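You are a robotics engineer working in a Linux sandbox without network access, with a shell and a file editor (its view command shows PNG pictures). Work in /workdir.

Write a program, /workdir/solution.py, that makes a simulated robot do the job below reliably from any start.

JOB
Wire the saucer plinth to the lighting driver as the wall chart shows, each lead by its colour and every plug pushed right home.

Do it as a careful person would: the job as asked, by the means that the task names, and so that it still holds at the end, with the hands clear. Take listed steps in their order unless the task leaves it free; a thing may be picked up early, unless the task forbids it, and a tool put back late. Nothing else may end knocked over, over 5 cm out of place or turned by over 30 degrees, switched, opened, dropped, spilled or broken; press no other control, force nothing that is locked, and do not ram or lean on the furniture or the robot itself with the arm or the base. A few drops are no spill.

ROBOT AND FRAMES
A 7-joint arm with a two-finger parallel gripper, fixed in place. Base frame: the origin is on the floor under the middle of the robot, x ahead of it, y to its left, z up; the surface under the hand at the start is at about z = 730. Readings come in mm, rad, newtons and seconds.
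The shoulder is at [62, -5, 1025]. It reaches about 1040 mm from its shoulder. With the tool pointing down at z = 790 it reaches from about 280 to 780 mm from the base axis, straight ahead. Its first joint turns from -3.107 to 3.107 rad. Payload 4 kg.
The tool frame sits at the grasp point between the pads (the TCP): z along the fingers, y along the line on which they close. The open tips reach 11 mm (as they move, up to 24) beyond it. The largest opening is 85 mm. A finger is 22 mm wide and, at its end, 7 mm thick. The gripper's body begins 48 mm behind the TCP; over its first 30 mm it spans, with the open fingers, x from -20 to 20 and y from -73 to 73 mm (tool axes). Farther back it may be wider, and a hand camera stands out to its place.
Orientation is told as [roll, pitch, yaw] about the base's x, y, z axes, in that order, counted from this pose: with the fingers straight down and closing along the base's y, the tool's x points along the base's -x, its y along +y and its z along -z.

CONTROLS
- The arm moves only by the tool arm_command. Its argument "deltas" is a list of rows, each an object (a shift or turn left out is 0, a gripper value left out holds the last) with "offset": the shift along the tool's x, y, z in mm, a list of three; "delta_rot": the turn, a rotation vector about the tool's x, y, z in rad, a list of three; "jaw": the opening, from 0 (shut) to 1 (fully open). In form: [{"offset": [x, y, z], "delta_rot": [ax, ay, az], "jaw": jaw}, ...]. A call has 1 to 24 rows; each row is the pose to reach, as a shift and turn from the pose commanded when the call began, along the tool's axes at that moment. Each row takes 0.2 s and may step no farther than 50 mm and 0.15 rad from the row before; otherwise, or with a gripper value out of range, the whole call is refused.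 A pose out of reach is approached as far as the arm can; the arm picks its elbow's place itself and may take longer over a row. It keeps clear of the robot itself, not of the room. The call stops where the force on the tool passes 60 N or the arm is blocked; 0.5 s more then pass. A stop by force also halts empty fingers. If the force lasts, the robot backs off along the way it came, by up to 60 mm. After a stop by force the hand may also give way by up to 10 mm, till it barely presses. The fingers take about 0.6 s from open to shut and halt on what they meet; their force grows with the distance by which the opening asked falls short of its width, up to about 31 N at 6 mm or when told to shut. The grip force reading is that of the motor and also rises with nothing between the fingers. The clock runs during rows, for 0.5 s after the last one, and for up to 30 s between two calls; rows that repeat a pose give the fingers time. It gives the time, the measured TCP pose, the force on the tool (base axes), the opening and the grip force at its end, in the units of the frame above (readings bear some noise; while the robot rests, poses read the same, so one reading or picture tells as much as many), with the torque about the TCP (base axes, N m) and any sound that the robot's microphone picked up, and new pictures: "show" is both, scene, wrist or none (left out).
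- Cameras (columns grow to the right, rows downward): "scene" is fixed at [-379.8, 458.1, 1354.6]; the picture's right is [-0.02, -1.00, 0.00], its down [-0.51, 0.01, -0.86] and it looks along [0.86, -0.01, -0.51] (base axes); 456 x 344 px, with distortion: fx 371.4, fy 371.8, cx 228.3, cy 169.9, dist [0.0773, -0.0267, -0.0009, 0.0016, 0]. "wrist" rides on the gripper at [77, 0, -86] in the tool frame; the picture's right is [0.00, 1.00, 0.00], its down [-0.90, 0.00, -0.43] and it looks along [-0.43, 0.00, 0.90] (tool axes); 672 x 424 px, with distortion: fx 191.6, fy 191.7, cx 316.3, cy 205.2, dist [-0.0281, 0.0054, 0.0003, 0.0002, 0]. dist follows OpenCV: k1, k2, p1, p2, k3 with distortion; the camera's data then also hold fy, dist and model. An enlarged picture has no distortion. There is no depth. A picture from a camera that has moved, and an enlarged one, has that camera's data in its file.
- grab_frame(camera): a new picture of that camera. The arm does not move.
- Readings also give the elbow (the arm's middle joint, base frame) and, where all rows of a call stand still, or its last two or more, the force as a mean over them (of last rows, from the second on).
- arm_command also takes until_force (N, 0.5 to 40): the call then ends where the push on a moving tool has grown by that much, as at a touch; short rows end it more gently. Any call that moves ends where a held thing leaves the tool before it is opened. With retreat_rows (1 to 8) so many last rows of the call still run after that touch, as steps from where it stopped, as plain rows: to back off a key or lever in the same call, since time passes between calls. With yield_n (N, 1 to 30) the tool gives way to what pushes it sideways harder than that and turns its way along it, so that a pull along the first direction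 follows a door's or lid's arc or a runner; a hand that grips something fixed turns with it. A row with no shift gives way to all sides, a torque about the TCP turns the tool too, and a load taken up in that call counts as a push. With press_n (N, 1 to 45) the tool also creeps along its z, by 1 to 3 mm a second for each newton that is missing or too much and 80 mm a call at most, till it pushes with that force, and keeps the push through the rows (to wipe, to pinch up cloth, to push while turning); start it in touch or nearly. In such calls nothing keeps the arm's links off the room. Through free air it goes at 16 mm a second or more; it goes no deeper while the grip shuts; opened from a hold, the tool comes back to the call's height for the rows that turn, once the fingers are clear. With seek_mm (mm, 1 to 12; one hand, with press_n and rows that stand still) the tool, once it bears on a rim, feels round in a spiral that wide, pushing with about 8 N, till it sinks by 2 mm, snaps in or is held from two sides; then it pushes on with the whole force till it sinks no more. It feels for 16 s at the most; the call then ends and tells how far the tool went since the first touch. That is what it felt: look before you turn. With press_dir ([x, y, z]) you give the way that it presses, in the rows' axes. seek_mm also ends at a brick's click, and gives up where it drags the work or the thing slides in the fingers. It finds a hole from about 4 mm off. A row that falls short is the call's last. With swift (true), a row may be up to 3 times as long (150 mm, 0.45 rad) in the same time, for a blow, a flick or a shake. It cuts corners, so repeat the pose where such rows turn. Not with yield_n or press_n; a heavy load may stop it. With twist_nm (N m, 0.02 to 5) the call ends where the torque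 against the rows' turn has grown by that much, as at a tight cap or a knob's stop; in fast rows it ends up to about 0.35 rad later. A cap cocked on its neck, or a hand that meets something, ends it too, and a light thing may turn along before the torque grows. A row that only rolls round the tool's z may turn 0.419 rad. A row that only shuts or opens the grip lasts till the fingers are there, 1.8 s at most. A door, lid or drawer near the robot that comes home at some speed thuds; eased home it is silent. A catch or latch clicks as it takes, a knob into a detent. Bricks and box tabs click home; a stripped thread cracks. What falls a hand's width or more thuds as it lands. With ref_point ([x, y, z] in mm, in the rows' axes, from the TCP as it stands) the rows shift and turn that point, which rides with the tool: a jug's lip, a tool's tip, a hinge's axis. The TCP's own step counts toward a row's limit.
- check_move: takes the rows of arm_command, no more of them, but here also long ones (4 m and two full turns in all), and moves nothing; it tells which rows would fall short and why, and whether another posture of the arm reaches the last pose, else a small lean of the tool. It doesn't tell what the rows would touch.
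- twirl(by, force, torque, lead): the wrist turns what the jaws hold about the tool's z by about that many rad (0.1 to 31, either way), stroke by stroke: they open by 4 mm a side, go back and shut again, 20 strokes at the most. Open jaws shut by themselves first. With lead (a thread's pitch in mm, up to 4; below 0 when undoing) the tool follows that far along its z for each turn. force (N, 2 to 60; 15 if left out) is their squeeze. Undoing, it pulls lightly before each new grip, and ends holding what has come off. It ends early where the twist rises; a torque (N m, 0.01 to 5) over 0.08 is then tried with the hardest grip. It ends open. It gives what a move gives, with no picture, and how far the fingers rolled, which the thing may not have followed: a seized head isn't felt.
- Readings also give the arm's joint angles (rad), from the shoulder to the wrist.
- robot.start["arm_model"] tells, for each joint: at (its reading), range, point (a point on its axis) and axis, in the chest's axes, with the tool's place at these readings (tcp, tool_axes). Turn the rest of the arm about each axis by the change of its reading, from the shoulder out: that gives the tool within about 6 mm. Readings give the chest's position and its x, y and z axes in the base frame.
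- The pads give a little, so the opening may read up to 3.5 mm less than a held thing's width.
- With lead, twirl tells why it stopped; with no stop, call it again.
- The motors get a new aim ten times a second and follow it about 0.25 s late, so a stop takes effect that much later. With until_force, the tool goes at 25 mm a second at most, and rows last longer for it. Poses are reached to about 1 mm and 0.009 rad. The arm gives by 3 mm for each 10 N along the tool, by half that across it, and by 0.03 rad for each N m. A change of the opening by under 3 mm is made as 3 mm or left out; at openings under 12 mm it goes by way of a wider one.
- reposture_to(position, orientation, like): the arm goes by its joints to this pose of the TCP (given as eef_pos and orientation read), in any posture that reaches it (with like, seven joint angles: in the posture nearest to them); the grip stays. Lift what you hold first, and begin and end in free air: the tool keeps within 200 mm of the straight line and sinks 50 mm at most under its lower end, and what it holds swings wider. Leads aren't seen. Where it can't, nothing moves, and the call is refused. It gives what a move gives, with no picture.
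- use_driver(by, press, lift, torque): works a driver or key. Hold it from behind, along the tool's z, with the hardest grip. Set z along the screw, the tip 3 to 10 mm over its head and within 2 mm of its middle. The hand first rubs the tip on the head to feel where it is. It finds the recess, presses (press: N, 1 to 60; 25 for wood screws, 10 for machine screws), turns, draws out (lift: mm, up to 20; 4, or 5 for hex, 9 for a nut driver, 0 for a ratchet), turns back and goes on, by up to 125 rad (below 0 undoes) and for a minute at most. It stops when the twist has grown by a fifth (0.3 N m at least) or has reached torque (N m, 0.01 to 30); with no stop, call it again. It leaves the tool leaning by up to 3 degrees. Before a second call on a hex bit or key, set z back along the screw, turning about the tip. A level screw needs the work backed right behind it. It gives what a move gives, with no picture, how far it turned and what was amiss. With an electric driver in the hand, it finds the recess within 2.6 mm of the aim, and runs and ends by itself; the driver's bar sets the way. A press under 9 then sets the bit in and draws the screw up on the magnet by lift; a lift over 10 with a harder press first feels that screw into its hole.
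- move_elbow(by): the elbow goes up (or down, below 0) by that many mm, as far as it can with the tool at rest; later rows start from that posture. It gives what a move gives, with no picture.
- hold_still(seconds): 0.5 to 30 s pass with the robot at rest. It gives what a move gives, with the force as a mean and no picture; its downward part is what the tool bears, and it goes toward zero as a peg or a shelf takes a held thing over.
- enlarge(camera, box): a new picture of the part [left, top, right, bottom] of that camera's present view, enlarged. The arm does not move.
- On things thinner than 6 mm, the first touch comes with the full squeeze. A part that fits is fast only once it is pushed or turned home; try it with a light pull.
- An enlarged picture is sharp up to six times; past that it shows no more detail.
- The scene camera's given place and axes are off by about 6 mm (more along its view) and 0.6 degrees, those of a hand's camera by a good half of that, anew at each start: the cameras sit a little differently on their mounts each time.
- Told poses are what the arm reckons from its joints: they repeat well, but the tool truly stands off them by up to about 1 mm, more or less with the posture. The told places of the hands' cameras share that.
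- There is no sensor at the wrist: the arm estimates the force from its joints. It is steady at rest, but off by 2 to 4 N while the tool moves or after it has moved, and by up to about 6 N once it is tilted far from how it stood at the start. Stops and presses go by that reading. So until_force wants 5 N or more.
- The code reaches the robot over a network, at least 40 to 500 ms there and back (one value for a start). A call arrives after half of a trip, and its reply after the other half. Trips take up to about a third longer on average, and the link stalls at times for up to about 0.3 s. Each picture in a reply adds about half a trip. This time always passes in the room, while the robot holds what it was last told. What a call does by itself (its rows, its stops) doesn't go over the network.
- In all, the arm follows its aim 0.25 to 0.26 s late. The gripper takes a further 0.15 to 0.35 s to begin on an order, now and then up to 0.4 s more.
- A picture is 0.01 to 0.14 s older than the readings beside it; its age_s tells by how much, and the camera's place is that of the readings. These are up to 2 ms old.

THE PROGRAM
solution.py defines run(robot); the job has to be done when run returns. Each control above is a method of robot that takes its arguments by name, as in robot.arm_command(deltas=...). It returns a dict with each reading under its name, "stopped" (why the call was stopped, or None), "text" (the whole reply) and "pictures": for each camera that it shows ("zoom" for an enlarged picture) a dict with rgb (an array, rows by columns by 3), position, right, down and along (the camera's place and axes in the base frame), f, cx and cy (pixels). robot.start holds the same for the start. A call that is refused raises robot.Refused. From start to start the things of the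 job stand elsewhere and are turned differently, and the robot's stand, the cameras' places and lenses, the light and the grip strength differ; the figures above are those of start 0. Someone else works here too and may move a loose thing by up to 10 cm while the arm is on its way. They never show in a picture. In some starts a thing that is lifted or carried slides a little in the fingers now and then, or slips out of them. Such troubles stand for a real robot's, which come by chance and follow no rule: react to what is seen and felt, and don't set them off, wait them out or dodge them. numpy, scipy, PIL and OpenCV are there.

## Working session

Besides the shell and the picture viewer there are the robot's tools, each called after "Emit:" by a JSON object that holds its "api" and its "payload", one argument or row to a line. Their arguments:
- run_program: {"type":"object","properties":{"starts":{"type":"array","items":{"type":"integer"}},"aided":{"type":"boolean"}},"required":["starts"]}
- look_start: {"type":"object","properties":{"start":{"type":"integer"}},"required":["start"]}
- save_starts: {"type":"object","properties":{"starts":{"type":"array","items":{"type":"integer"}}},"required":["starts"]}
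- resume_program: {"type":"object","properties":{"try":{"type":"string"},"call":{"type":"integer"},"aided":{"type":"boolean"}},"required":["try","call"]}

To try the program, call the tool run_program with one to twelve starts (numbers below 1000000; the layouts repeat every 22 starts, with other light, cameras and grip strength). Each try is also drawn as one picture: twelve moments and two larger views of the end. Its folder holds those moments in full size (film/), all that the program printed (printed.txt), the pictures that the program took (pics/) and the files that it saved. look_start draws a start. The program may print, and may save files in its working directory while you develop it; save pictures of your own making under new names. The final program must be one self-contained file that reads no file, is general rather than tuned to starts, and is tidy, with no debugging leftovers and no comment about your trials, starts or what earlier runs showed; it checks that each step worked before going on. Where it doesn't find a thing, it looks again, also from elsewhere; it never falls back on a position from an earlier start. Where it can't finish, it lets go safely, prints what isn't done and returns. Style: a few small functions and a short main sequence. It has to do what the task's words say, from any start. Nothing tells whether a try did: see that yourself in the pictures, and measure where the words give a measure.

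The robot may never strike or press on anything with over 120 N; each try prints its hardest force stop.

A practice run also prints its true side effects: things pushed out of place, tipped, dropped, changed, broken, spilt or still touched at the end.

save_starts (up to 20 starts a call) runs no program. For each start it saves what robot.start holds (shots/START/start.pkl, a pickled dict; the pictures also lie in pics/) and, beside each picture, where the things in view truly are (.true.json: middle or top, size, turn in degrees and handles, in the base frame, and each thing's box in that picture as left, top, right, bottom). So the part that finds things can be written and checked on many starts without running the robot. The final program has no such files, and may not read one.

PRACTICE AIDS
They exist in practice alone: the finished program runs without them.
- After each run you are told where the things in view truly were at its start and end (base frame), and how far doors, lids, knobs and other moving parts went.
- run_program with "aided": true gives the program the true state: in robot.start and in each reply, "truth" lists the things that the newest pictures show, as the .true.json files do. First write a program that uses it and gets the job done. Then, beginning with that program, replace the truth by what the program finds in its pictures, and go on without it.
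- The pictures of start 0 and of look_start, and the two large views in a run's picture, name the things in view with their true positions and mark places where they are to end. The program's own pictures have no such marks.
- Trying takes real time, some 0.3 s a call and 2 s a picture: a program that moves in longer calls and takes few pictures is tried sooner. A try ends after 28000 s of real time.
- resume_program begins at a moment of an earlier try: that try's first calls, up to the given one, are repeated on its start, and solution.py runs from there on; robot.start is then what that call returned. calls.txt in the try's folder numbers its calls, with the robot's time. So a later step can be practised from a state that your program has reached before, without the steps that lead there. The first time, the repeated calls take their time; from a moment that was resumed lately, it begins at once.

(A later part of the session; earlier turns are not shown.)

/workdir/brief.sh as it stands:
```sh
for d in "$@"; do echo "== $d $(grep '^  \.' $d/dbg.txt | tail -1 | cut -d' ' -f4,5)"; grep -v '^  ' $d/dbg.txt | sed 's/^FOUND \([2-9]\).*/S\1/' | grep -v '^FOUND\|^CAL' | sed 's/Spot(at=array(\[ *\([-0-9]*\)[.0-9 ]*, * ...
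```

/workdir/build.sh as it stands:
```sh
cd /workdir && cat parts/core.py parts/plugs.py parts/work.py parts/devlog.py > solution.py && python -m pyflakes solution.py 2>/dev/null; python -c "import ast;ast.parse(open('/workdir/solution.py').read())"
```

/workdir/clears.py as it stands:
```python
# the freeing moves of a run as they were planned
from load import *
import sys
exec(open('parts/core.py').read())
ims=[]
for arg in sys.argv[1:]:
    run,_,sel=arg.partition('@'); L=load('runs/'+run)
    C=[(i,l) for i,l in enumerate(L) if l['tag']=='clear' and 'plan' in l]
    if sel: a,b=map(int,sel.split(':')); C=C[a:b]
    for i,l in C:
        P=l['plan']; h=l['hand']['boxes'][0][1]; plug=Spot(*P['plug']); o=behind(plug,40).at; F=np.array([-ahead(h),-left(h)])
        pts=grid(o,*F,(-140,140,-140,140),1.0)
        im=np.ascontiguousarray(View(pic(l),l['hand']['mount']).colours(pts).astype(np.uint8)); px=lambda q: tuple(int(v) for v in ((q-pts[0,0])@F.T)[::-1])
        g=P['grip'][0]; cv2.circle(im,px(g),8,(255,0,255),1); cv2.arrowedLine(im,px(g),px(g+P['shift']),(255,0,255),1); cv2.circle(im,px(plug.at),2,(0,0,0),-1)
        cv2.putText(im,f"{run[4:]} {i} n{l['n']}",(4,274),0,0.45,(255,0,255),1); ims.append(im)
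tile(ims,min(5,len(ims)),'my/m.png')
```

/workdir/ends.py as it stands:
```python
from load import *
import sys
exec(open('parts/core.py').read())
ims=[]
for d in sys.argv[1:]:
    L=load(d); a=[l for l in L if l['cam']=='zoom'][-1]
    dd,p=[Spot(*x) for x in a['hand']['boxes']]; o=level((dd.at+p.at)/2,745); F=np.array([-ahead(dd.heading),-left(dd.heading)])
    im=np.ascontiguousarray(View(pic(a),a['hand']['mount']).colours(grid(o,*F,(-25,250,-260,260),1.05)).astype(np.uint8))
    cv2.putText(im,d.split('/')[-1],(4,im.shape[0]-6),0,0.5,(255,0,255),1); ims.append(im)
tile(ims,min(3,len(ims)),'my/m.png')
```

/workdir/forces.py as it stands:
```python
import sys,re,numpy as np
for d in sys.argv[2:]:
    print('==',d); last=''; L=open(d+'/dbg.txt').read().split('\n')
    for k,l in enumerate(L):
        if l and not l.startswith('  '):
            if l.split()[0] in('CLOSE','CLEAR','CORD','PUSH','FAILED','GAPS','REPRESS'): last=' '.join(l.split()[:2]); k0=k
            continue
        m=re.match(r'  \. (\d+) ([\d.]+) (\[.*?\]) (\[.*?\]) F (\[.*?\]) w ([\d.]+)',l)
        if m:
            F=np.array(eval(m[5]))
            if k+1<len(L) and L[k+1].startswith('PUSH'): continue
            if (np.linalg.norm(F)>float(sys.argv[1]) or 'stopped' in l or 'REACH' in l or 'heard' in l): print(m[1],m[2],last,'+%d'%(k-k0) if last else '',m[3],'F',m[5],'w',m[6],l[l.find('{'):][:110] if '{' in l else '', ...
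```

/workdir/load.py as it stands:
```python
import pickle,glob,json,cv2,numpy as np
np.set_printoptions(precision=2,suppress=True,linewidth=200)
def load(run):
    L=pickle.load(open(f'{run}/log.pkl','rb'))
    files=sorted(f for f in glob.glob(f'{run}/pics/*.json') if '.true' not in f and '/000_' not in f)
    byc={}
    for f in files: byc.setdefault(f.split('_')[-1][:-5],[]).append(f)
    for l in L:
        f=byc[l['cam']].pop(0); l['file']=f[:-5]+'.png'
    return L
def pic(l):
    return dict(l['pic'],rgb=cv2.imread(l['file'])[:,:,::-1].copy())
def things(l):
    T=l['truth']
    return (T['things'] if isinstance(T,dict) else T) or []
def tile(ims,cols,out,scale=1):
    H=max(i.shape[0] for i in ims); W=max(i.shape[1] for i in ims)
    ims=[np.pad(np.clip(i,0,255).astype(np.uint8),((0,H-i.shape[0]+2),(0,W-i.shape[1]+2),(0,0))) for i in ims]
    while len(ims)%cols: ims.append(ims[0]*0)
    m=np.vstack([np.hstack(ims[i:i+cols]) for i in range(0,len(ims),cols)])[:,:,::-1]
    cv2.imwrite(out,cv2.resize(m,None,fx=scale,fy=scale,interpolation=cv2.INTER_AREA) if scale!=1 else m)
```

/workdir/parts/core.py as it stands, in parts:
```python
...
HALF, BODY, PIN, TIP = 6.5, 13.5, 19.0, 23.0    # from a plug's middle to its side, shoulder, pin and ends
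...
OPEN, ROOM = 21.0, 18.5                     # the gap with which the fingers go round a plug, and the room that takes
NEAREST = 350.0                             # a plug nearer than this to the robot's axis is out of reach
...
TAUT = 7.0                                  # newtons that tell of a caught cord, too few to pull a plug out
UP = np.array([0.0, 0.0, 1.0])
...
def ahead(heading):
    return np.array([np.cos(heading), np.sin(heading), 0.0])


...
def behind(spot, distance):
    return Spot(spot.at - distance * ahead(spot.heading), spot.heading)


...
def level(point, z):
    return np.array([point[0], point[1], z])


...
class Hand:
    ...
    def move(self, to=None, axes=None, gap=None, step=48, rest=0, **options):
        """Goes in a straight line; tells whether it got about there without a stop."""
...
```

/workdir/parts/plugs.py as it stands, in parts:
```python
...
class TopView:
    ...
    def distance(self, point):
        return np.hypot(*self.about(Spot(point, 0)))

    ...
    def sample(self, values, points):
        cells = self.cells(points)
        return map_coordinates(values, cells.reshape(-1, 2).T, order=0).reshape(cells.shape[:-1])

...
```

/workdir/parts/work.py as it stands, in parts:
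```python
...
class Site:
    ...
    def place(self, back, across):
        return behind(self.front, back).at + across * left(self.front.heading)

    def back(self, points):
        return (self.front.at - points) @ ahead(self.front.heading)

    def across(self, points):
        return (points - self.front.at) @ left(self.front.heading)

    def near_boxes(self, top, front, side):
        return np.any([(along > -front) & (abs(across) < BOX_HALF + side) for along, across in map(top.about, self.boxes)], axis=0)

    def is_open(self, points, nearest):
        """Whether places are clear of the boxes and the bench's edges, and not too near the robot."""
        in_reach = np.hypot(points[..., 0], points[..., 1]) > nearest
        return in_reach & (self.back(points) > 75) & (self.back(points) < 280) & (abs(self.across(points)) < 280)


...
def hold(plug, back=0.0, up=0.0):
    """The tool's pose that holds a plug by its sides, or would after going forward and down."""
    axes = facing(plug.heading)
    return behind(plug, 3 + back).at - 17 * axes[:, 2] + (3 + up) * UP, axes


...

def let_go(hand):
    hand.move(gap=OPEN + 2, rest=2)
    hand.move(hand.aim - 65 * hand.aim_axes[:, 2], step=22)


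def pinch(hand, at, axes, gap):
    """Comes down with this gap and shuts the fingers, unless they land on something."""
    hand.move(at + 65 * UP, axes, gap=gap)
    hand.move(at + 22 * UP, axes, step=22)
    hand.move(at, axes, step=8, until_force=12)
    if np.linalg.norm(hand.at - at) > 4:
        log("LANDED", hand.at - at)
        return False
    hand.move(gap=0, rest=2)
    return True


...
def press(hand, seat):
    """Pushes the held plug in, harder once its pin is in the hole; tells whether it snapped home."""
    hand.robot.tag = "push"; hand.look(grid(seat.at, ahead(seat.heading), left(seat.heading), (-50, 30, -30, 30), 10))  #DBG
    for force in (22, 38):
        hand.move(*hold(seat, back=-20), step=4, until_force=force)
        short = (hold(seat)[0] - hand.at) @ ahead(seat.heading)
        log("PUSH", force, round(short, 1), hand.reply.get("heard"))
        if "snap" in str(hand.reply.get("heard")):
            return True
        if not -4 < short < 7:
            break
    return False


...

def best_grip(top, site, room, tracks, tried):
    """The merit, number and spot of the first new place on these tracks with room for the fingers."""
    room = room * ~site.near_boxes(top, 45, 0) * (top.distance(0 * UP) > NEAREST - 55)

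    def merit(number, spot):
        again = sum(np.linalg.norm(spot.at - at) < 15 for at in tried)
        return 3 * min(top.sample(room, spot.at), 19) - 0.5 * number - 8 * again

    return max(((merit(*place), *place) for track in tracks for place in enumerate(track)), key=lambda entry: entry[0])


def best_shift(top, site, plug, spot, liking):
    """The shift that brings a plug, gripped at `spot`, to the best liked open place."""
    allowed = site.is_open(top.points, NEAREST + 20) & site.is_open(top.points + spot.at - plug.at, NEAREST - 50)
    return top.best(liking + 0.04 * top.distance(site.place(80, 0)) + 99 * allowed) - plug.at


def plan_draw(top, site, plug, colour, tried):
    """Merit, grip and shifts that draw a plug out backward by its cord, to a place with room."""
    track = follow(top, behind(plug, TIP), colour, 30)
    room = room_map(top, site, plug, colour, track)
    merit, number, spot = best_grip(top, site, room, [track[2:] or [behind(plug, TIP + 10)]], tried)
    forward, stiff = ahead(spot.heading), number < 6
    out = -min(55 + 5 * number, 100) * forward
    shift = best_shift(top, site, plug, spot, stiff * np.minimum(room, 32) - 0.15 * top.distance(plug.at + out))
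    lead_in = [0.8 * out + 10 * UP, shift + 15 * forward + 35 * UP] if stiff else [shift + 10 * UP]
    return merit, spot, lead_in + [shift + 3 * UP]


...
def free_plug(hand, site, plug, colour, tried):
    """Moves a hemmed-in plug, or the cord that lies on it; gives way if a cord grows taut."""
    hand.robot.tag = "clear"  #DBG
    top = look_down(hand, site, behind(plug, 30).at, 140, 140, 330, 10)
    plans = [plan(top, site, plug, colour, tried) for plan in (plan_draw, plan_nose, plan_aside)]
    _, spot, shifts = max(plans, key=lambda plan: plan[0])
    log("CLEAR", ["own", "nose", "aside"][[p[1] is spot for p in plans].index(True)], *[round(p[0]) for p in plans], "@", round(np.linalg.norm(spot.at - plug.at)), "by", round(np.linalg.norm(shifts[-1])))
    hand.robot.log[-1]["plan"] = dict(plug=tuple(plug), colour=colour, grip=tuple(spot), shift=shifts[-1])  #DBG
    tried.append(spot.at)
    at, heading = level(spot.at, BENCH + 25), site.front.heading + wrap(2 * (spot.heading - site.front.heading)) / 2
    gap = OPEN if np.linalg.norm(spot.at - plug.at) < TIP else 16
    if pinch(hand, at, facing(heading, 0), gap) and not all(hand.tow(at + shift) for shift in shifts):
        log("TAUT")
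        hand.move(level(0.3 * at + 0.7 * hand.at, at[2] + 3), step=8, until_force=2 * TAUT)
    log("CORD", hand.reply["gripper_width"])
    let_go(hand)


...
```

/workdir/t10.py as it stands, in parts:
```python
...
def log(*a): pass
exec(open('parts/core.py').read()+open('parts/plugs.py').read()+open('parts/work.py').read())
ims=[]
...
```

Emit:
{"api": "run_program", "payload": {
  "starts": [14,3,0,15,2,4],
  "aided": true
}}

```text
start 14: the program ran to its end; ended at 596 s after 291 calls; force stops 0; side effects: none; picture: runs/013_start14/film.png
truly, at the start (base frame, mm): green lead middle [377.0, 280.0, 733.0]; green plug middle [499.0, 304.0, 736.0], turned -88.0 degrees; green plug middle [500.0, 264.0, 736.0], turned -88.0 degrees; red lead middle [358.0, 211.0, 733.0]; red plug middle [482.0, 214.0, 736.0], turned -97.0 degrees; red plug middle [477.0, 175.0, 736.0], turned -97.0 degrees; white lead middle [346.0, 8.0, 733.0]; white plug middle [451.0, 77.0, 736.0], turned -66.0 degrees; white plug middle [466.0, 40.0, 736.0], turned -67.0 degrees; blue lead middle [319.0, 30.0, 734.0]; blue plug middle [436.0, -15.0, 737.0], turned -122.0 degrees; blue plug middle [413.0, -53.0, 737.0], turned -119.0 degrees; yellow lead middle [337.0, -190.0, 732.0]; yellow plug middle [436.0, -116.0, 736.0], turned -62.0 degrees; yellow plug middle [455.0, -151.0, 736.0], turned -62.0 degrees; spacer middle [425.0, -310.0, 743.0], turned -90.0 degrees
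truly, at the end (base frame, mm): green lead middle [457.0, 10.0, 744.0]; green plug middle [551.0, 155.0, 756.0], turned -90.0 degrees; green plug middle [551.0, -139.0, 756.0], turned -91.0 degrees; red lead middle [460.0, 119.0, 742.0]; red plug middle [551.0, 269.0, 756.0], turned -89.0 degrees; red plug middle [551.0, -25.0, 756.0], turned -90.0 degrees; white lead middle [452.0, 52.0, 739.0]; white plug middle [551.0, 117.0, 756.0], turned -91.0 degrees; white plug middle [551.0, -63.0, 756.0], turned -90.0 degrees; blue lead middle [468.0, 68.0, 742.0]; blue plug middle [551.0, 231.0, 756.0], turned -89.0 degrees; blue plug middle [551.0, -100.0, 755.0], turned -92.0 degrees; yellow lead middle [436.0, 101.0, 742.0]; yellow plug middle [551.0, 193.0, 756.0], turned -89.0 degrees; yellow plug middle [551.0, 13.0, 756.0], turned -90.0 degrees
All five leads are wired and every plug is home.

start 3: the program ran to its end; ended at 615 s after 369 calls; force stops 1, the hardest at 74 N; side effects: none; picture: runs/013_start3/film.png
truly, at the start (base frame, mm): green lead middle [76.0, 514.0, 733.0]; green plug middle [162.0, 605.0, 736.0], turned -53.0 degrees; green plug middle [186.0, 573.0, 736.0], turned -53.0 degrees; red lead middle [143.0, 409.0, 733.0]; red plug middle [214.0, 510.0, 736.0], turned -50.0 degrees; red plug middle [246.0, 481.0, 736.0], turned -41.0 degrees; white lead middle [207.0, 427.0, 733.0]; white plug middle [316.0, 489.0, 736.0], turned -65.0 degrees; white plug middle [328.0, 453.0, 736.0], turned -71.0 degrees; blue lead middle [273.0, 255.0, 733.0]; blue plug middle [325.0, 372.0, 736.0], turned -33.0 degrees; blue plug middle [352.0, 345.0, 736.0], turned -35.0 degrees; yellow lead middle [301.0, 207.0,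 733.0]; yellow plug middle [374.0, 302.0, 736.0], turned -41.0 degrees; yellow plug middle [401.0, 285.0, 736.0], turned -46.0 degrees; spacer middle [474.0, 106.0, 743.0], turned -45.0 degrees
truly, at the end (base frame, mm): green lead middle [311.0, 404.0, 750.0]; green plug middle [280.0, 570.0, 756.0], turned -45.0 degrees; green plug middle [488.0, 362.0, 756.0], turned -46.0 degrees; red lead middle [236.0, 491.0, 741.0]; red plug middle [200.0, 650.0, 756.0], turned -44.0 degrees; red plug middle [407.0, 443.0, 756.0], turned -45.0 degrees; white lead middle [288.0, 416.0, 751.0]; white plug middle [307.0, 543.0, 756.0], turned -45.0 degrees; white plug middle [434.0, 416.0, 756.0], turned -45.0 degrees; blue lead middle [287.0, 445.0, 742.0]; blue plug middle [227.0, 624.0, 756.0], turned -44.0 degrees; blue plug middle [461.0, 389.0, 756.0], turned -46.0 degrees; yellow lead middle [260.0, 439.0, 744.0]; yellow plug middle [253.0, 597.0, 756.0], turned -45.0 degrees; yellow plug middle [381.0, 470.0, 756.0], turned -45.0 degrees
All five leads are wired and every plug is home.

start 0: the program ran to its end; ended at 588 s after 344 calls; force stops 0; side effects: none; picture: runs/013_start0/film.png
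truly, at the start (base frame, mm): green lead middle [138.0, 534.0, 733.0]; green plug middle [209.0, 637.0, 736.0], turned -44.0 degrees; green plug middle [237.0, 609.0, 736.0], turned -44.0 degrees; red lead middle [236.0, 477.0, 733.0]; red plug middle [289.0, 590.0, 736.0], turned -34.0 degrees; red plug middle [322.0, 567.0, 736.0], turned -34.0 degrees; white lead middle [381.0, 394.0, 734.0]; white plug middle [414.0, 513.0, 736.0], turned -23.0 degrees; white plug middle [450.0, 497.0, 736.0], turned -23.0 degrees; blue lead middle [259.0, 342.0, 732.0]; blue plug middle [343.0, 433.0, 736.0], turned -52.0 degrees; blue plug middle [368.0, 401.0, 736.0], turned -52.0 degrees; yellow lead middle [474.0, 291.0, 732.0]; yellow plug middle [555.0, 385.0, 736.0], turned -50.0 degrees; yellow plug middle [581.0, 354.0, 736.0], turned -50.0 degrees; spacer middle [580.0, 141.0, 743.0], turned -45.0 degrees
truly, at the end (base frame, mm): green lead middle [423.0, 435.0, 745.0]; green plug middle [386.0, 605.0, 757.0], turned -45.0 degrees; green plug middle [594.0, 398.0, 756.0], turned -45.0 degrees; red lead middle [345.0, 516.0, 745.0]; red plug middle [306.0, 686.0, 756.0], turned -45.0 degrees; red plug middle [513.0, 478.0, 756.0], turned -46.0 degrees; white lead middle [383.0, 459.0, 740.0]; white plug middle [413.0, 579.0, 756.0], turned -45.0 degrees; white plug middle [540.0, 451.0, 756.0], turned -45.0 degrees; blue lead middle [396.0, 483.0, 744.0]; blue plug middle [333.0, 659.0, 756.0], turned -43.0 degrees; blue plug middle [567.0, 424.0, 756.0], turned -45.0 degrees; yellow lead middle [346.0, 484.0, 743.0]; yellow plug middle [359.0, 632.0, 756.0], turned -45.0 degrees; yellow plug middle [487.0, 505.0, 756.0], turned -45.0 degrees
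All five leads are wired and every plug is home.

start 15: the program ran to its end; ended at 450 s after 271 calls; force stops 0; side effects: none; picture: runs/013_start15/film.png
truly, at the start (base frame, mm): green lead middle [118.0, 454.0, 734.0]; green plug middle [184.0, 558.0, 736.0], turned -40.0 degrees; green plug middle [215.0, 533.0, 737.0], turned -42.0 degrees; red lead middle [136.0, 568.0, 733.0]; red plug middle [197.0, 676.0, 736.0], turned -38.0 degrees; red plug middle [229.0, 651.0, 736.0], turned -39.0 degrees; white lead middle [183.0, 517.0, 733.0]; white plug middle [295.0, 572.0, 736.0], turned -73.0 degrees; white plug middle [306.0, 534.0, 736.0], turned -73.0 degrees; blue lead middle [246.0, 431.0, 732.0]; blue plug middle [345.0, 507.0, 736.0], turned -62.0 degrees; blue plug middle [363.0, 471.0, 736.0], turned -62.0 degrees; yellow lead middle [308.0, 205.0, 731.0]; yellow plug middle [332.0, 327.0, 736.0], turned -21.0 degrees; yellow plug middle [370.0, 312.0, 736.0], turned -21.0 degrees
truly, at the end (base frame, mm): green lead middle [314.0, 474.0, 742.0]; green plug middle [280.0, 641.0, 756.0], turned -44.0 degrees; green plug middle [488.0, 433.0, 756.0], turned -46.0 degrees; red lead middle [237.0, 550.0, 745.0]; red plug middle [200.0, 721.0, 756.0], turned -45.0 degrees; red plug middle [407.0, 513.0, 756.0], turned -45.0 degrees; white lead middle [288.0, 476.0, 739.0]; white plug middle [307.0, 614.0, 756.0], turned -45.0 degrees; white plug middle [434.0, 487.0, 756.0], turned -45.0 degrees; blue lead middle [289.0, 518.0, 744.0]; blue plug middle [226.0, 694.0, 756.0], turned -45.0 degrees; blue plug middle [461.0, 460.0, 756.0], turned -46.0 degrees; yellow lead middle [237.0, 522.0, 742.0]; yellow plug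 middle [253.0, 668.0, 756.0], turned -45.0 degrees; yellow plug middle [380.0, 540.0, 756.0], turned -45.0 degrees
All five leads are wired and every plug is home.

start 2: the program ran to its end; ended at 574 s after 313 calls; force stops 0; side effects: none; picture: runs/013_start2/film.png
truly, at the start (base frame, mm): green lead middle [372.0, 344.0, 733.0]; green plug middle [497.0, 338.0, 736.0], turned -102.0 degrees; green plug middle [488.0, 299.0, 736.0], turned -102.0 degrees; red lead middle [342.0, 185.0, 733.0]; red plug middle [467.0, 209.0, 736.0], turned -88.0 degrees; red plug middle [461.0, 173.0, 736.0], turned -87.0 degrees; white lead middle [361.0, 133.0, 733.0]; white plug middle [486.0, 135.0, 736.0], turned -97.0 degrees; white plug middle [480.0, 95.0, 736.0], turned -102.0 degrees; blue lead middle [321.0, 43.0, 732.0]; blue plug middle [446.0, 37.0, 736.0], turned -102.0 degrees; blue plug middle [437.0, -2.0, 736.0], turned -102.0 degrees; yellow lead middle [341.0, -56.0, 732.0]; yellow plug middle [464.0, -68.0, 736.0], turned -104.0 degrees; yellow plug middle [454.0, -106.0, 736.0], turned -104.0 degrees; crew cabin middle [440.0, 523.0, 775.0], turned -90.0 degrees
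truly, at the end (base frame, mm): green lead middle [456.0, 59.0, 746.0]; green plug middle [550.0, 205.0, 757.0], turned -90.0 degrees; green plug middle [551.0, -89.0, 756.0], turned -91.0 degrees; red lead middle [459.0, 166.0, 742.0]; red plug middle [550.0, 319.0, 756.0], turned -88.0 degrees; red plug middle [551.0, 26.0, 756.0], turned -91.0 degrees; white lead middle [437.0, 81.0, 739.0]; white plug middle [551.0, 167.0, 756.0], turned -90.0 degrees; white plug middle [551.0, -13.0, 756.0], turned -90.0 degrees; blue lead middle [469.0, 113.0, 743.0]; blue plug middle [550.0, 280.0, 756.0], turned -88.0 degrees; blue plug middle [551.0, -51.0, 756.0], turned -91.0 degrees; yellow lead middle [436.0, 151.0, 742.0]; yellow plug middle [551.0, 243.0, 756.0], turned -89.0 degrees; yellow plug middle [551.0, 63.0, 756.0], turned -90.0 degrees
All five leads are wired and every plug is home.

start 4: the program ran to its end; ended at 585 s after 284 calls; force stops 0; side effects: none; picture: runs/013_start4/film.png
truly, at the start (base frame, mm): green lead middle [46.0, 527.0, 733.0]; green plug middle [160.0, 577.0, 736.0], turned -76.0 degrees; green plug middle [170.0, 538.0, 736.0], turned -76.0 degrees; red lead middle [172.0, 440.0, 733.0]; red plug middle [254.0, 531.0, 736.0], turned -50.0 degrees; red plug middle [278.0, 506.0, 736.0], turned -56.0 degrees; white lead middle [198.0, 389.0, 733.0]; white plug middle [318.0, 432.0, 736.0], turned -71.0 degrees; white plug middle [320.0, 393.0, 736.0], turned -77.0 degrees; blue lead middle [186.0, 269.0, 732.0]; blue plug middle [299.0, 321.0, 736.0], turned -74.0 degrees; blue plug middle [310.0, 283.0, 736.0], turned -74.0 degrees; yellow lead middle [422.0, 169.0, 732.0]; yellow plug middle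 [429.0, 293.0, 736.0], turned -12.0 degrees; yellow plug middle [468.0, 284.0, 736.0], turned -12.0 degrees; crew cabin middle [12.0, 681.0, 775.0], turned -45.0 degrees
truly, at the end (base frame, mm): green lead middle [353.0, 364.0, 745.0]; green plug middle [315.0, 534.0, 757.0], turned -45.0 degrees; green plug middle [523.0, 327.0, 756.0], turned -45.0 degrees; red lead middle [281.0, 445.0, 741.0]; red plug middle [235.0, 615.0, 756.0], turned -44.0 degrees; red plug middle [443.0, 407.0, 756.0], turned -45.0 degrees; white lead middle [324.0, 365.0, 739.0]; white plug middle [342.0, 508.0, 756.0], turned -45.0 degrees; white plug middle [469.0, 381.0, 756.0], turned -46.0 degrees; blue lead middle [318.0, 418.0, 745.0]; blue plug middle [262.0, 588.0, 756.0], turned -45.0 degrees; blue plug middle [497.0, 354.0, 756.0], turned -45.0 degrees; yellow lead middle [273.0, 415.0, 743.0]; yellow plug middle [289.0, 561.0, 756.0], turned -44.0 degrees; yellow plug middle [416.0, 434.0, 756.0], turned -45.0 degrees
All five leads are wired and every plug is home.
```

```bash
cd /workdir && sh brief.sh runs/013_* && python forces.py 11 runs/013_* | cut -c1-190; python ends.py runs/013_*
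```

```text
== runs/013_start0 343 588.0
w h1.1 0.89 34.5|w h1.1 0.89 33.7|P -0.6; w h1.1 0.89 40.0|P -0.3; b h0.6 0.85 12.7|CLEAR nose 55 56 52 @ 8 by 24|w13.3|b h0.6 0.91 30.7|P -0.2; b h1.3 0.73 4.9|CLEAR own 51 31 50 @ 93 by 100|w2.3|b h1.5 0.89 26.2|P 0.3; r h0.9 0.84 2.1|CLEAR own 57 43 48 @ 33 by 55|w2.0|r h0.9 0.92 24.2|P -0.1; r h0.1 0.85 8.7|CLEAR own 57 21 52 @ 33 by 55|w5.9|r h0.1 0.92 49.3|P 1.1; y h0.6 0.9 35.0|y h0.6 0.92 23.7|LANDED [1.44 1.55 6.67]|FAILED 19.9|y h0.6 0.88 35.1|y h0.6 0.92 24.1|CLEAR own 57 -1 53 @ 33 by 55|w2.0|y h0.6 0.92 39.5|P 0.0; y h-0.3 0.92 31.1|P -0.3; g h0.7 0.91 60.4|g h0.3 0.87 11.0|CLEAR own 56 56 52 @ 38 by 60|w2.0|g h0.4 0.91 43.8|P -0.3; g h2.1 0.9 9.7|CLEAR aside 34 46 52 @ 31 by 50|w2.0|g h2.3 0.9 19.6|P 5.3?|PP -2.5
GAPS r0.7 b0.5 y0.7 g0.0 w1.1 r0.5 b0.9 y0.5 g0.4 w-0.4|REPRESS white 0|P 0.1?|PP -0.8?|REPRESS blue 1|P -1.5?|PP -2.2?
GAPS r0.5 b0.4 y0.7 g0.4 w0.5 r0.4 b-0.0 y0.0 g0.2 w-0.2|
== runs/013_start14 290 594.9
w h0.4 0.89 34.0|w h0.4 0.88 34.0|P -0.7; w h0.4 0.89 250.0|P -0.0; b h-0.8 0.89 12.4|CLEAR aside 46 28 52 @ 27 by 46|w1.5|b h-0.8 0.9 21.4|P -0.0; b h-1.1 0.89 26.8|P 0.3; r h-0.1 0.89 12.3|CLEAR own 56 56 48 @ 43 by 65|w2.4|r h-0.1 0.92 36.6|P -0.0; r h-0.2 0.92 44.4|P 1.5; y h0.4 0.92 33.3|y h0.4 0.91 32.2|P 0.9; y h-1.2 0.92 63.4|P -0.2; S2|S3|g h0.0 0.91 26.5|g h0.1 0.73 3.5|CLEAR own 54 -1 48 @ 58 by 80|w2.7|g h0.1 0.91 32.9|P -0.8; g h1.1 0.87 6.9|CLEAR aside 15 27 50 @ 38 by 17|TAUT|w1.2|g h1.2 0.9 14.5|CLEAR nose 22 55 51 @ 12 by 22|w12.9|g h1.4 0.9 23.2|P 0.1
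GAPS r0.7 b0.3 y0.5 g0.0 w0.5 r1.5 b0.5 y0.5 g-0.0 w-0.0|REPRESS red 1|P -1.3?|PP -1.9?
GAPS r0.7 b0.2 y0.5 g0.0 w0.5 r0.2 b0.5 y0.5 g-0.0 w-0.0|
== runs/013_start15 270 450.3
w h0.3 0.89 34.6|w h0.3 0.88 32.8|P -0.1; w h0.3 0.88 39.0|P 0.1; g h1.0 0.91 27.0|g h0.9 0.91 9.5|CLEAR aside 45 37 50 @ 35 by 36|w2.0|g h1.0 0.91 26.6|P -0.3; g h0.8 0.92 11.5|CLEAR nose 54 55 50 @ 16 by 22|w12.9|g h0.3 0.91 25.3|P 0.6; b h0.4 0.9 33.5|b h0.4 0.9 27.4|P 0.5; b h0.2 0.9 45.0|P -1.0; y h1.2 0.92 34.0|y h1.2 0.92 33.9|P 3.1?|PP -0.9; y h-0.6 0.91 250.0|P -1.0; r h0.8 0.86 4.5|CLEAR own 52 -1 46 @ 83 by 100|w2.7|r h0.8 0.91 8.1|CLEAR own 57 -1 52 @ 33 by 55|w5.4|r h0.7 0.92 47.0|P -0.8; r h0.7 0.91 11.9|CLEAR own 57 19 51 @ 33 by 55|w2.0|r h0.1 0.91 23.8|P -0.5
GAPS r0.2 b0.0 y0.4 g-0.3 w0.2 r0.4 b0.4 y0.5 g0.2 w0.4|
== runs/013_start2 311 573.0
w h-0.2 0.88 35.5|w h-0.1 0.88 34.6|P 1.6?|PP -0.5; w h-0.0 0.88 57.1|P -0.1; r h0.6 0.76 1.6|CLEAR aside 46 23 50 @ 37 by 25|TAUT|w1.6|r h0.0 0.92 33.7|P -0.8; r h0.5 0.78 0.5|CLEAR own 52 18 48 @ 81 by 101|w2.4|r h-0.4 0.92 24.2|P -0.9; b h-0.0 0.81 7.7|CLEAR own 57 7 51 @ 33 by 53|TAUT|w0.0|b h-0.2 0.87 15.7|CLEAR own 57 40 51 @ 33 by 55|w6.5|b h-0.0 0.87 32.5|P -0.4; b h0.1 0.9 19.3|P 0.5; y h-0.2 0.92 34.9|y h-0.2 0.92 33.0|P -0.4; y h-1.2 0.92 68.3|P -1.8; g h-0.2 0.91 26.4|g h-0.2 0.83 0.0|CLEAR own 57 37 50 @ 33 by 55|w5.9|g h-0.1 0.91 39.2|P -1.2; g h1.1 0.85 6.0|CLEAR aside 47 25 50 @ 35 by 18|TAUT|w1.9|g h1.3 0.89 14.4|CLEAR nose 40 55 49 @ 12 by 23|w13.2|g h1.4 0.89 26.3|P 5.3?|PP 0.0
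GAPS r0.0 b0.5 y-0.5 g-0.5 w-0.2 r0.0 b-0.5 y-0.2 g-0.2 w-0.2|
== runs/013_start3 368 614.4
w h0.3 0.88 32.4|w h0.4 0.89 31.3|P 0.4; w h0.4 0.89 56.5|P 0.2; r h0.6 0.92 18.7|r h0.6 0.92 29.5|P 0.4; r h0.2 0.92 16.3|CLEAR own 57 23 52 @ 33 by 55|w6.1|r h0.0 0.91 60.6|P 2.0?|PP -0.5; b h1.0 0.87 12.6|CLEAR nose 54 55 50 @ 12 by 20|w12.7|b h0.9 0.89 26.0|P 1.1; b h1.0 0.91 29.5|P 0.7; y h0.4 0.92 76.8|y h0.7 0.91 15.4|CLEAR aside 48 31 52 @ 27 by 40|w1.5|y h0.7 0.92 15.3|CLEAR nose 48 56 50 @ 8 by 12|w12.7|y h0.7 0.91 17.6|CLEAR own 56 48 50 @ 48 by 102|TAUT|w2.5|y h0.7 0.91 18.7|FAILED 2 0.0 [0.0, 1.4, -2.5]|FAILED 0.0|y h1.0 0.92 20.3|CLEAR own 57 24 52 @ 33 by 98|TAUT|w2.1|y h1.1 0.93 29.5|P -0.3; y h-0.5 0.92 250.0|P 1.3; S2|g h0.6 0.8 7.6|CLEAR own 57 10 47 @ 33 by 55|w2.5|g h0.6 0.89 17.2|CLEAR own 55 28 46 @ 53 by 75|w2.9|g h0.7 0.91 37.3|P -0.2; g h2.0 0.88 22.3|P -1.1
GAPS r0.5 b0.0 y1.1 g0.4 w1.6 r0.5 b0.4 y0.4 g0.4 w0.7|REPRESS yellow 0|P -0.3?|PP -0.8?|REPRESS white 0|P -1.3?|PP -1.9?
GAPS r0.5 b0.0 y0.4 g0.0 w0.0 r0.4 b0.4 y0.5 g0.5 w1.6|REPRESS white 1|P -2.1?|PP -3.0?
GAPS r0.5 b0.4 y0.7 g0.2 w0.4 r0.7 b0.5 y0.5 g0.5 w0.2|
== runs/013_start4 283 584.3
w h0.2 0.89 32.4|w h0.3 0.89 32.2|P -1.1; w h0.5 0.88 63.9|P -0.8; b h0.2 0.89 34.4|b h0.2 0.61 11.5|CLEAR own 54 41 50 @ 63 by 64|w2.9|b h0.0 0.9 12.5|CLEAR own 52 26 48 @ 78 by 79|w2.5|S2|S3|S4|S5|S6|S7|S8|b h-0.5 0.89 12.6|CLEAR nose 54 56 52 @ 8 by 18|TAUT|w13.0|b h-0.4 0.88 21.2|P -0.6; b h-0.2 0.88 31.9|P 0.5; r h1.4 0.91 27.0|r h1.1 0.91 28.0|P -0.4; r h1.4 0.91 24.0|P 2.9?|PP -2.7; y h1.3 0.92 33.5|y h1.3 0.92 33.8|P -1.6; y h-0.2 0.92 36.1|P -0.9; g h0.2 0.91 33.0|g h0.2 0.91 34.3|P -0.3; g h2.0 0.89 25.9|P 0.1
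GAPS r0.0 b0.0 y0.2 g-0.2 w0.0 r0.5 b0.9 y0.7 g0.4 w0.4|REPRESS blue 1|P -0.7?|PP -1.8?
GAPS r0.2 b0.0 y0.2 g0.0 w0.0 r0.5 b0.2 y0.9 g0.4 w0.9|
== runs/013_start0
328 565.0 PUSH 38 +1 [411.5, 578.3, 776.2] F [-19.8, -21.0, 10.4] w 19.9  
337 578.8 PUSH 38 +1 [567.3, 422.1, 775.7] F [-21.9, -19.8, 11.4] w 19.1  
== runs/013_start14
238 499.1 CLEAR aside +5 [503.2, 260.4, 765.4] F [3.7, 0.1, -2.2] w 1.2 {'stopped': 'stopped in row 2: the force on the tool changed by as much as was aske', 'stopped in row 2': 'the 
== runs/013_start15
192 328.8 PUSH 22 +7 [257.7, 679.5, 921.0] F [-1.2, 0.1, -0.8] w 22.8 {'out of reach, approached as far as the arm can': 'row 4 (row 4: joint 4 at its end (1 is at the shoulder); s OOR
194 330.7 CLOSE red +1 [256.9, 675.9, 937.8] F [-0.7, 1.7, 0.9] w 22.8 {'out of reach, approached as far as the arm can': 'row 1 (row 1: joint 4 at its end (1 is at the shoulder); s OOR
206 348.9 CORD 2.7 +6 [217.3, 682.1, 942.1] F [-0.9, 0.6, 1.6] w 22.8 {'out of reach, approached as far as the arm can': 'row 3 (row 3: joint 4 at its end (1 is at the shoulder); s OOR
208 349.9 CLOSE red +1 [217.6, 682.7, 944.4] F [0.0, 0.4, 0.5] w 22.8 {'out of reach, approached as far as the arm can': 'row 1 (row 1: joint 4 at its end (1 is at the shoulder); s OOR
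== runs/013_start2
74 130.5 CLEAR aside +5 [501.1, 166.6, 767.3] F [0.7, -1.6, -5.0] w 1.6 {'stopped': 'stopped in row 2: the force on the tool changed by as much as was aske', 'stopped in row 2': 'the 
140 250.7 CLEAR own +5 [381.3, 66.3, 765.7] F [0.8, -0.9, -1.8] w 0.0 {'stopped': 'stopped in row 4: the held thing left the tool; the commanded pose is ', 'stopped in row 4': 'the 
271 506.0 CLEAR aside +6 [506.2, 302.1, 772.3] F [2.9, 1.5, -5.1] w 1.9 {'stopped': 'stopped in row 2: the force on the tool changed by as much as was aske', 'stopped in row 2': 'the 
== runs/013_start3
201 333.0 CLEAR own +6 [277.6, 311.9, 780.3] F [3.0, 2.8, -1.2] w 2.5 {'stopped': 'stopped in row 3: the force on the tool changed by as much as was aske', 'stopped in row 3': 'the 
214 353.5 CLOSE yellow +6 [301.2, 346.5, 817.8] F [0.0, 1.4, -2.5] w 0.0 {'stopped': 'stopped in row 4: the held thing left the tool; the commanded pose is ', 'stopped in row 4': 'the 
227 370.2 CLEAR own +5 [276.8, 315.2, 762.7] F [2.2, 2.4, -1.1] w 2.1 {'stopped': 'stopped in row 4: the force on the tool changed by as much as was aske', 'stopped in row 4': 'the 
231 375.9 CORD 2.1 +3 [361.7, 368.6, 948.3] F [0.5, 2.4, -7.4] w 22.8 {'stopped': 'stopped in row 5: the force on the tool passed its limit at 74 N (the ', 'stops so far': '1, the  
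== runs/013_start4
123 232.1 CLEAR nose +7 [196.9, 323.7, 757.7] F [0.6, 1.1, -0.2] w 13.0 {'stopped': 'stopped in row 2: the force on the tool changed by as much as was aske', 'stopped in row 2': 'the 
```

```bash
cd /workdir && cat > lines.sh <<'E'
# lines.sh run from to
awk -v a=$2 -v b=$3 '/^  (\.|pic) /{n=$2} n>=a&&n<=b' runs/$1/dbg.txt | sed "s/, 'stops so far[^}]*//; s/'stopped in row [0-9]*': '[^']*'//; s/ q \[[^]]*\]//" | grep -v '^FOUND' | cut -c1-${4:-170}
E
sh lines.sh 013_start0 322 330; echo; sh lines.sh 013_start0 176 186;  grep -n -B4 -A3 LANDED runs/013_start0/dbg.txt | cut -c1-150; echo; sh lines.sh 013_start3 222 233; python clears.py 013_start3@2:8 013_start4
```

```text
  . 322 555.7 [410.1, 573.1, 797.7] [-0.003, -0.206, 0.787] F [0.8, 1.5, -0.6] w 19.9 0.0  
  . 323 557.2 [409.3, 573.2, 775.6] [-0.005, -0.206, 0.787] F [1.0, 1.6, 1.0] w 19.9 0.1  
  . 324 559.0 [408.7, 573.1, 776.9] [-0.003, -0.206, 0.787] F [-0.3, 3.2, 1.5] w 13.3 30.5  
  pic 325 zoom push index 75
  . 326 560.8 [408.8, 573.5, 777.1] [-0.007, -0.199, 0.787] F [-0.8, 1.8, 2.7] w 12.9 31.0 {'stopped': 'stopped in row 4: the force on the tool changed by as much as was 
PUSH 22 0.1 None
  . 327 562.7 [409.3, 574.3, 776.9] [-0.011, -0.171, 0.79] F [-21.9, -25.6, 13.8] w 13.3 31.1  
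PUSH 38 -0.8 None
  . 328 565.0 [411.5, 578.3, 776.2] [-0.003, -0.181, 0.787] F [-19.8, -21.0, 10.4] w 19.9 2.0  
  . 329 566.8 [414.2, 577.2, 839.0] [0.005, -0.218, 0.787] F [1.0, 1.2, -0.5] w 22.6 0.0  
REPRESS blue 1
  . 330 568.5 [561.4, 419.1, 842.5] [0.003, -0.213, 0.782] F [0.3, 0.7, -0.8] w 22.6 0.1  

  . 176 290.6 [292.4, 580.4, 1013.8] [0.005, 0.005, 0.789] F [1.6, 1.2, 0.2] w 22.6 0.1  
  pic 177 zoom over index 44
  . 178 292.4 [309.4, 560.5, 914.0] [0.005, -0.002, 0.786] F [1.5, 1.4, -0.1] w 22.6 0.1  
  pic 179 zoom near index 45
CLOSE red Spot(at=array([272.27, 523.59, 736.5 ]), heading=0.10999999999999988) 0.92 49.3
  . 180 294.7 [267.2, 523.5, 821.4] [0.007, -0.208, 0.103] F [1.6, 1.9, 0.1] w 19.9 0.0  
  . 181 295.8 [264.9, 523.0, 777.2] [0.005, -0.206, 0.107] F [1.5, 1.8, 1.1] w 19.9 0.1  
  . 182 297.4 [264.6, 523.1, 756.0] [0.005, -0.206, 0.107] F [1.4, 2.7, 1.8] w 19.9 0.1  
  . 183 299.0 [264.4, 523.0, 756.1] [0.005, -0.206, 0.107] F [0.7, 2.6, 0.4] w 12.9 30.5  
  . 184 300.4 [251.2, 520.8, 768.0] [0.005, -0.206, 0.107] F [3.1, 0.5, -0.1] w 12.9 30.5  
  . 185 303.1 [246.7, 519.6, 817.6] [0.005, -0.204, 0.106] F [1.5, 1.4, -0.5] w 12.9 30.1  
  . 186 314.4 [483.1, 448.7, 818.6] [0.003, -0.209, 0.785] F [1.8, 2.3, 0.3] w 12.9 31.4  
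250-CLOSE yellow Spot(at=array([555.4 , 384.11, 736.5 ]), heading=0.69) 0.92 23.7
251-  . 198 331.4 [549.5, 380.7, 821.1] [0.0, -0.208, 0.691] F [0.8, 3.4, 1.2] w 19.9 0.1 q [1.386, -2.176, -0.97, -0.611]  
252-  . 199 332.6 [548.7, 381.3, 778.8] [0.0, -0.208, 0.691] F [1.4, 1.9, 1.4] w 19.9 0.0 q [1.412, -2.124, -0.892, -0.654]  
253-  . 200 334.2 [551.8, 381.5, 762.8] [0.007, -0.216, 0.69] F [1.1, 0.0, 10.8] w 19.9 0.5 q [1.419, -2.101, -0.853, -0.667]  
254:LANDED [1.44 1.55 6.67]
255-FAILED 19.9
256-  . 201 336.8 [550.7, 380.7, 766.4] [0.014, -0.222, 0.688] F [3.1, 0.5, 2.2] w 22.6 0.1 q [1.429, -2.105, -0.846, -0.667]  
257-  . 202 338.1 [540.3, 371.4, 819.4] [0.003, -0.212, 0.689] F [1.3, 2.4, 0.2] w 22.6 0.1 q [1.445, -2.173, -0.934, -0.634]  

  pic 222 zoom clear index 52
CLEAR own 57 24 52 @ 33 by 98
  . 223 363.5 [288.8, 340.9, 819.3] [-0.004, 0.002, 1.073] F [0.5, 0.7, 0.2] w 16.0 0.1  
  . 224 364.6 [288.6, 341.0, 776.1] [-0.004, 0.003, 1.073] F [-0.3, 0.0, -0.8] w 16.0 0.1  
  . 225 366.1 [289.2, 340.8, 754.6] [-0.004, 0.003, 1.073] F [0.3, 0.2, -0.2] w 16.0 0.0  
  . 226 367.8 [289.3, 340.9, 754.7] [-0.004, 0.003, 1.073] F [0.4, 0.2, -0.2] w 2.1 32.6  
  . 227 370.2 [276.8, 315.2, 762.7] [-0.007, -0.004, 1.075] F [2.2, 2.4, -1.1] w 2.1 32.7 {'stopped': 'stopped in row 4: the force on the tool changed by as much as was a
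TAUT
  . 228 371.2 [278.4, 322.3, 756.4] [0.0, 0.007, 1.076] F [0.4, 0.9, -0.7] w 2.1 33.3  
CORD 2.1
  . 229 372.9 [278.5, 322.4, 756.6] [0.0, 0.007, 1.076] F [0.7, 1.8, -0.6] w 22.4 0.1  
  . 230 374.1 [280.2, 324.3, 822.3] [-0.002, -0.002, 1.077] F [4.7, 3.3, -4.2] w 22.8 0.0  
  . 231 375.9 [361.7, 368.6, 948.3] [0.068, -0.054, 0.859] F [0.5, 2.4, -7.4] w 22.8 0.0 {'stopped': 'stopped in row 5: the force on the tool passed its limit at 74 N (th
  pic 232 zoom over index 53
  . 233 377.8 [333.0, 394.1, 915.6] [0.0, -0.017, 0.779] F [0.1, -0.1, -1.5] w 22.8 0.1 {'stops so far': '1, the hardest at 74 N'} 
```

View /workdir/my/m.png

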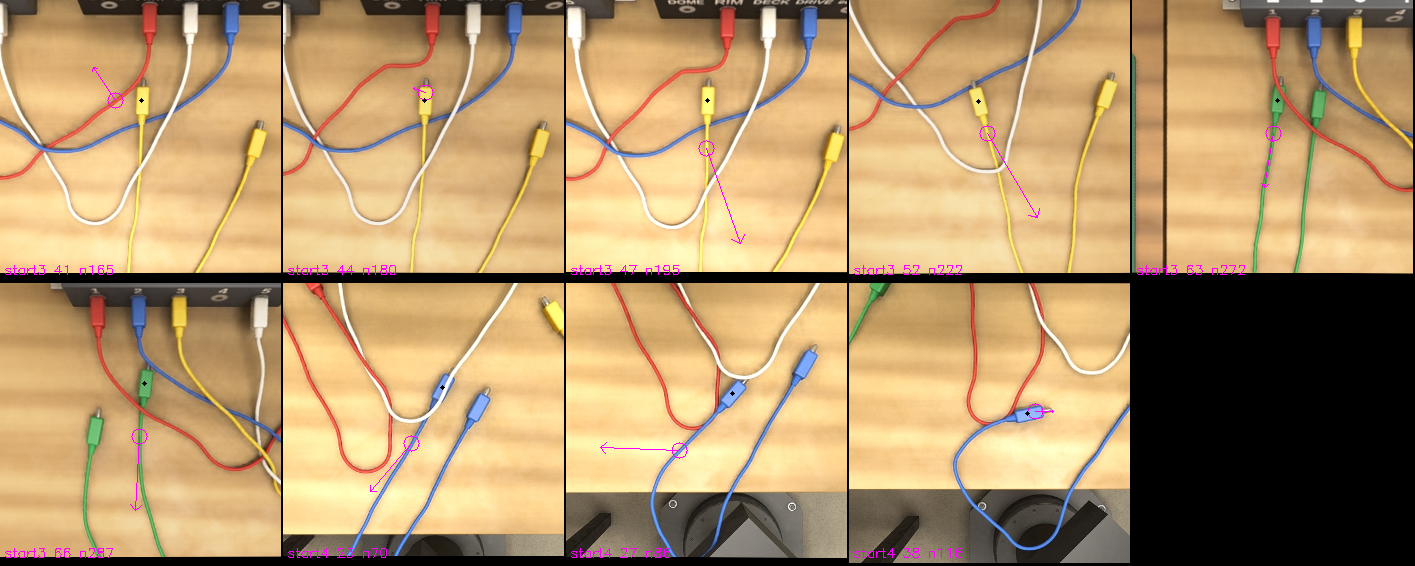

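```bash
cd /workdir && python - <<'E'
from load import *
ims=[]
for run,i in (('013_start3',53),('013_start3',54),('013_start0',75),('013_start0',51)):
    l=load('runs/'+run)[i]; im=pic(l)['rgb']; cv2.putText(im,f"{run} {i} {l['tag']} n{l['n']}",(4,20),0,0.7,(255,0,255),2); ims.append(im)
tile(ims,2,'my/m2.png')
E
```

```text
(no output)
```

View /workdir/my/m2.png

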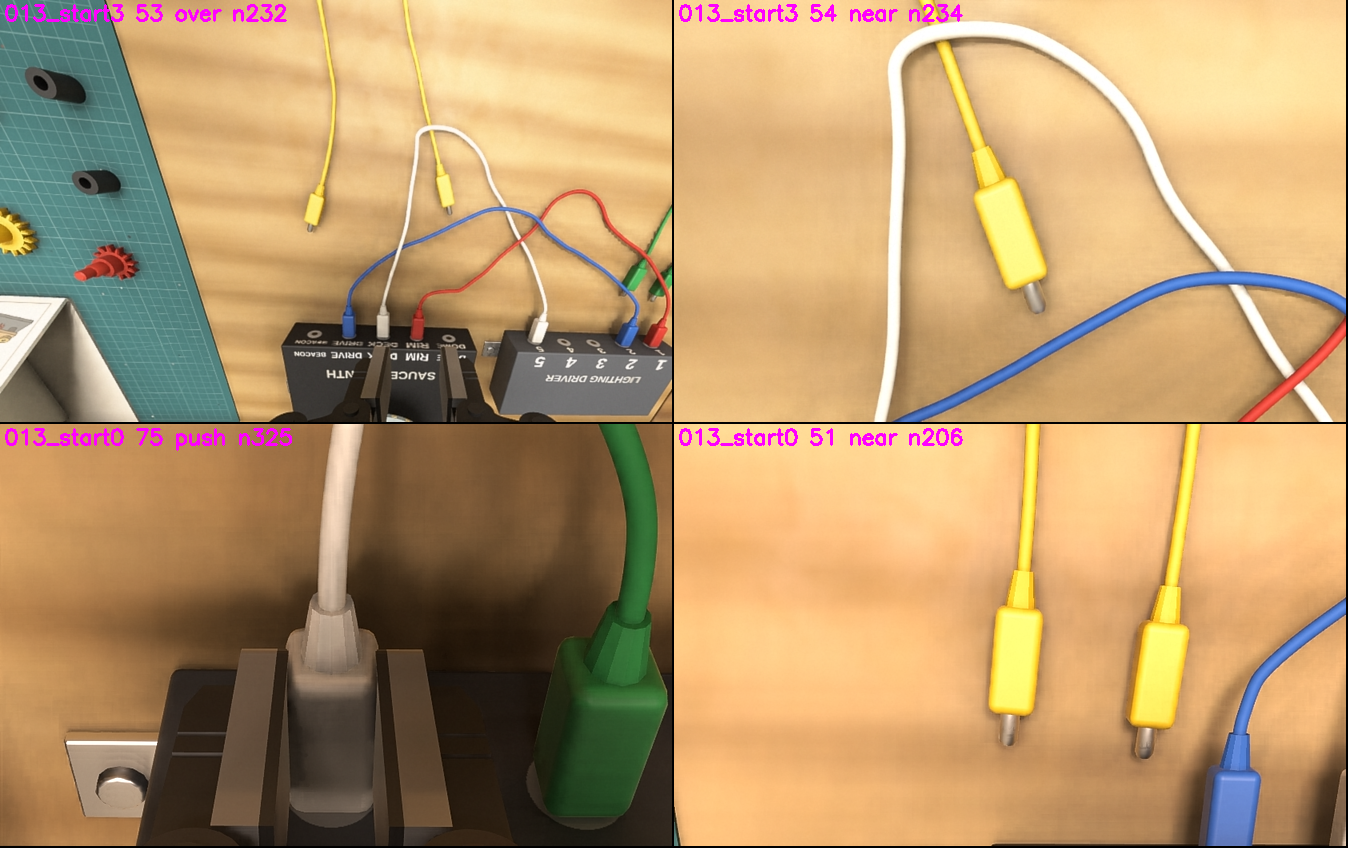

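```bash
cd /workdir && grep FOUND runs/013_start4/dbg.txt | sed -n '8,18p' | cut -c1-200; python - <<'E'
w=open('parts/work.py').read()
a=w.index('def let_go'); b=w.index('def pinch')
w=w[:a]+'''def let_go(hand):
    """Opens the fingers and rises; where a cord hangs on them, dips and works them to shed it."""
    hand.move(gap=OPEN + 2, rest=2)
    start, rise = hand.aim, -hand.aim_axes[:, 2]
    for gap in (0, 45, OPEN):
        hand.move(start + 125 * rise, step=14, until_force=TAUT)
        if not hand.reply["stopped"]:
            return
        log("HOOKED", hand.at, hand.reply["force"])
        start = start + 15 * ahead(np.arctan2(start[1], start[0]))
        hand.move(start + 30 * rise, step=14, until_force=2 * TAUT)
        hand.move(gap=gap, rest=2)
    hand.move(start + 160 * rise, step=14, until_force=4 * TAUT)


'''+w[b:]
w=w.replace("hold(seat, back=-20), step=4","hold(seat, back=-35), step=4")
a=w.index('def best_grip'); b=w.index('def best_shift')
w=w[:a]+'''def best_grip(top, site, room, tracks, tried, run=1):
    """Merit, number and spot of the first new place on a track with room to grip and to go `run` steps on."""
    room = room * ~site.near_boxes(top, 45, 0) * (top.distance(0 * UP) > NEAREST - 55)
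    places = []
    for track in tracks:
        rooms = top.sample(room, np.array([spot.at for spot in track]))
        for number, spot in enumerate(track):
            again = sum(np.linalg.norm(spot.at - at) < 15 for at in tried)
            blocked = max(10 - rooms[number:number + run].min(), 0)
            places.append((3 * min(rooms[number], 19) - 0.5 * number - blocked - 8 * again, number, spot))
    return max(places, key=lambda place: place[0])


'''+w[b:]
w=w.replace("[track[2:] or [behind(plug, TIP + 10)]], tried)","[track[2:] or [behind(plug, TIP + 10)]], tried, 11)")
w=w.replace("level(0.3 * at + 0.7 * hand.at, at[2] + 3)","level((at + hand.at) / 2, at[2] + 3)")
w=w.replace('''    def is_open(self, points, nearest):
        """Whether places are clear of the boxes and the bench's edges, and not too near the robot."""
        in_reach = np.hypot(points[..., 0], points[..., 1]) > nearest
        return in_reach & (self.back(points) > 75) & (self.back(points) < 280) & (abs(self.across(points)) < 280)
''','''    def is_open(self, points, leeway=0):
        """Whether places are clear of the boxes and the bench's edges, and not too near the robot."""
        in_reach = np.hypot(points[..., 0], points[..., 1]) > NEAREST + 20 - leeway
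        return in_reach & (self.back(points) > 75) & (self.back(points) < 230 + leeway) & (abs(self.across(points)) < 280)
''')
w=w.replace("site.is_open(top.points, NEAREST + 20) & site.is_open(top.points + spot.at - plug.at, NEAREST - 50)","site.is_open(top.points) & site.is_open(top.points + spot.at - plug.at, leeway=70)")
open('parts/work.py','w').write(w)
E
sh build.sh && python t10.py 013_start3 013_start4 013_start2 013_start15
```

```text
FOUND 1 {'blue': [(array([309., 282.]), 0.83), (array([300., 320.]), 0.7)]}
FOUND 0 {'blue': [(array([309., 282.]), 0.83), (array([236., 312.]), 0.8)]}
FOUND 1 {'blue': [(array([309., 282.]), 0.83), (array([236., 312.]), 0.8)]}
FOUND 0 {'blue': [(array([308., 282.]), 0.69), (array([174., 341.]), 0.19)]}
FOUND 1 {'blue': [(array([308., 282.]), 0.69), (array([177., 340.]), 0.66)]}
FOUND 2 {'blue': [(array([308., 282.]), 0.69), (array([177., 340.]), 0.66)]}
FOUND 3 {'blue': [(array([308., 282.]), 0.69), (array([177., 340.]), 0.66)]}
FOUND 4 {'blue': [(array([308., 282.]), 0.69), (array([177., 340.]), 0.66)]}
FOUND 5 {'blue': [(array([308., 282.]), 0.69), (array([177., 340.]), 0.66)]}
FOUND 6 {'blue': [(array([308., 282.]), 0.69), (array([177., 340.]), 0.66)]}
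FOUND 7 {'blue': [(array([308., 283.]), 0.86), (array([177., 340.]), 0.66)]}
```

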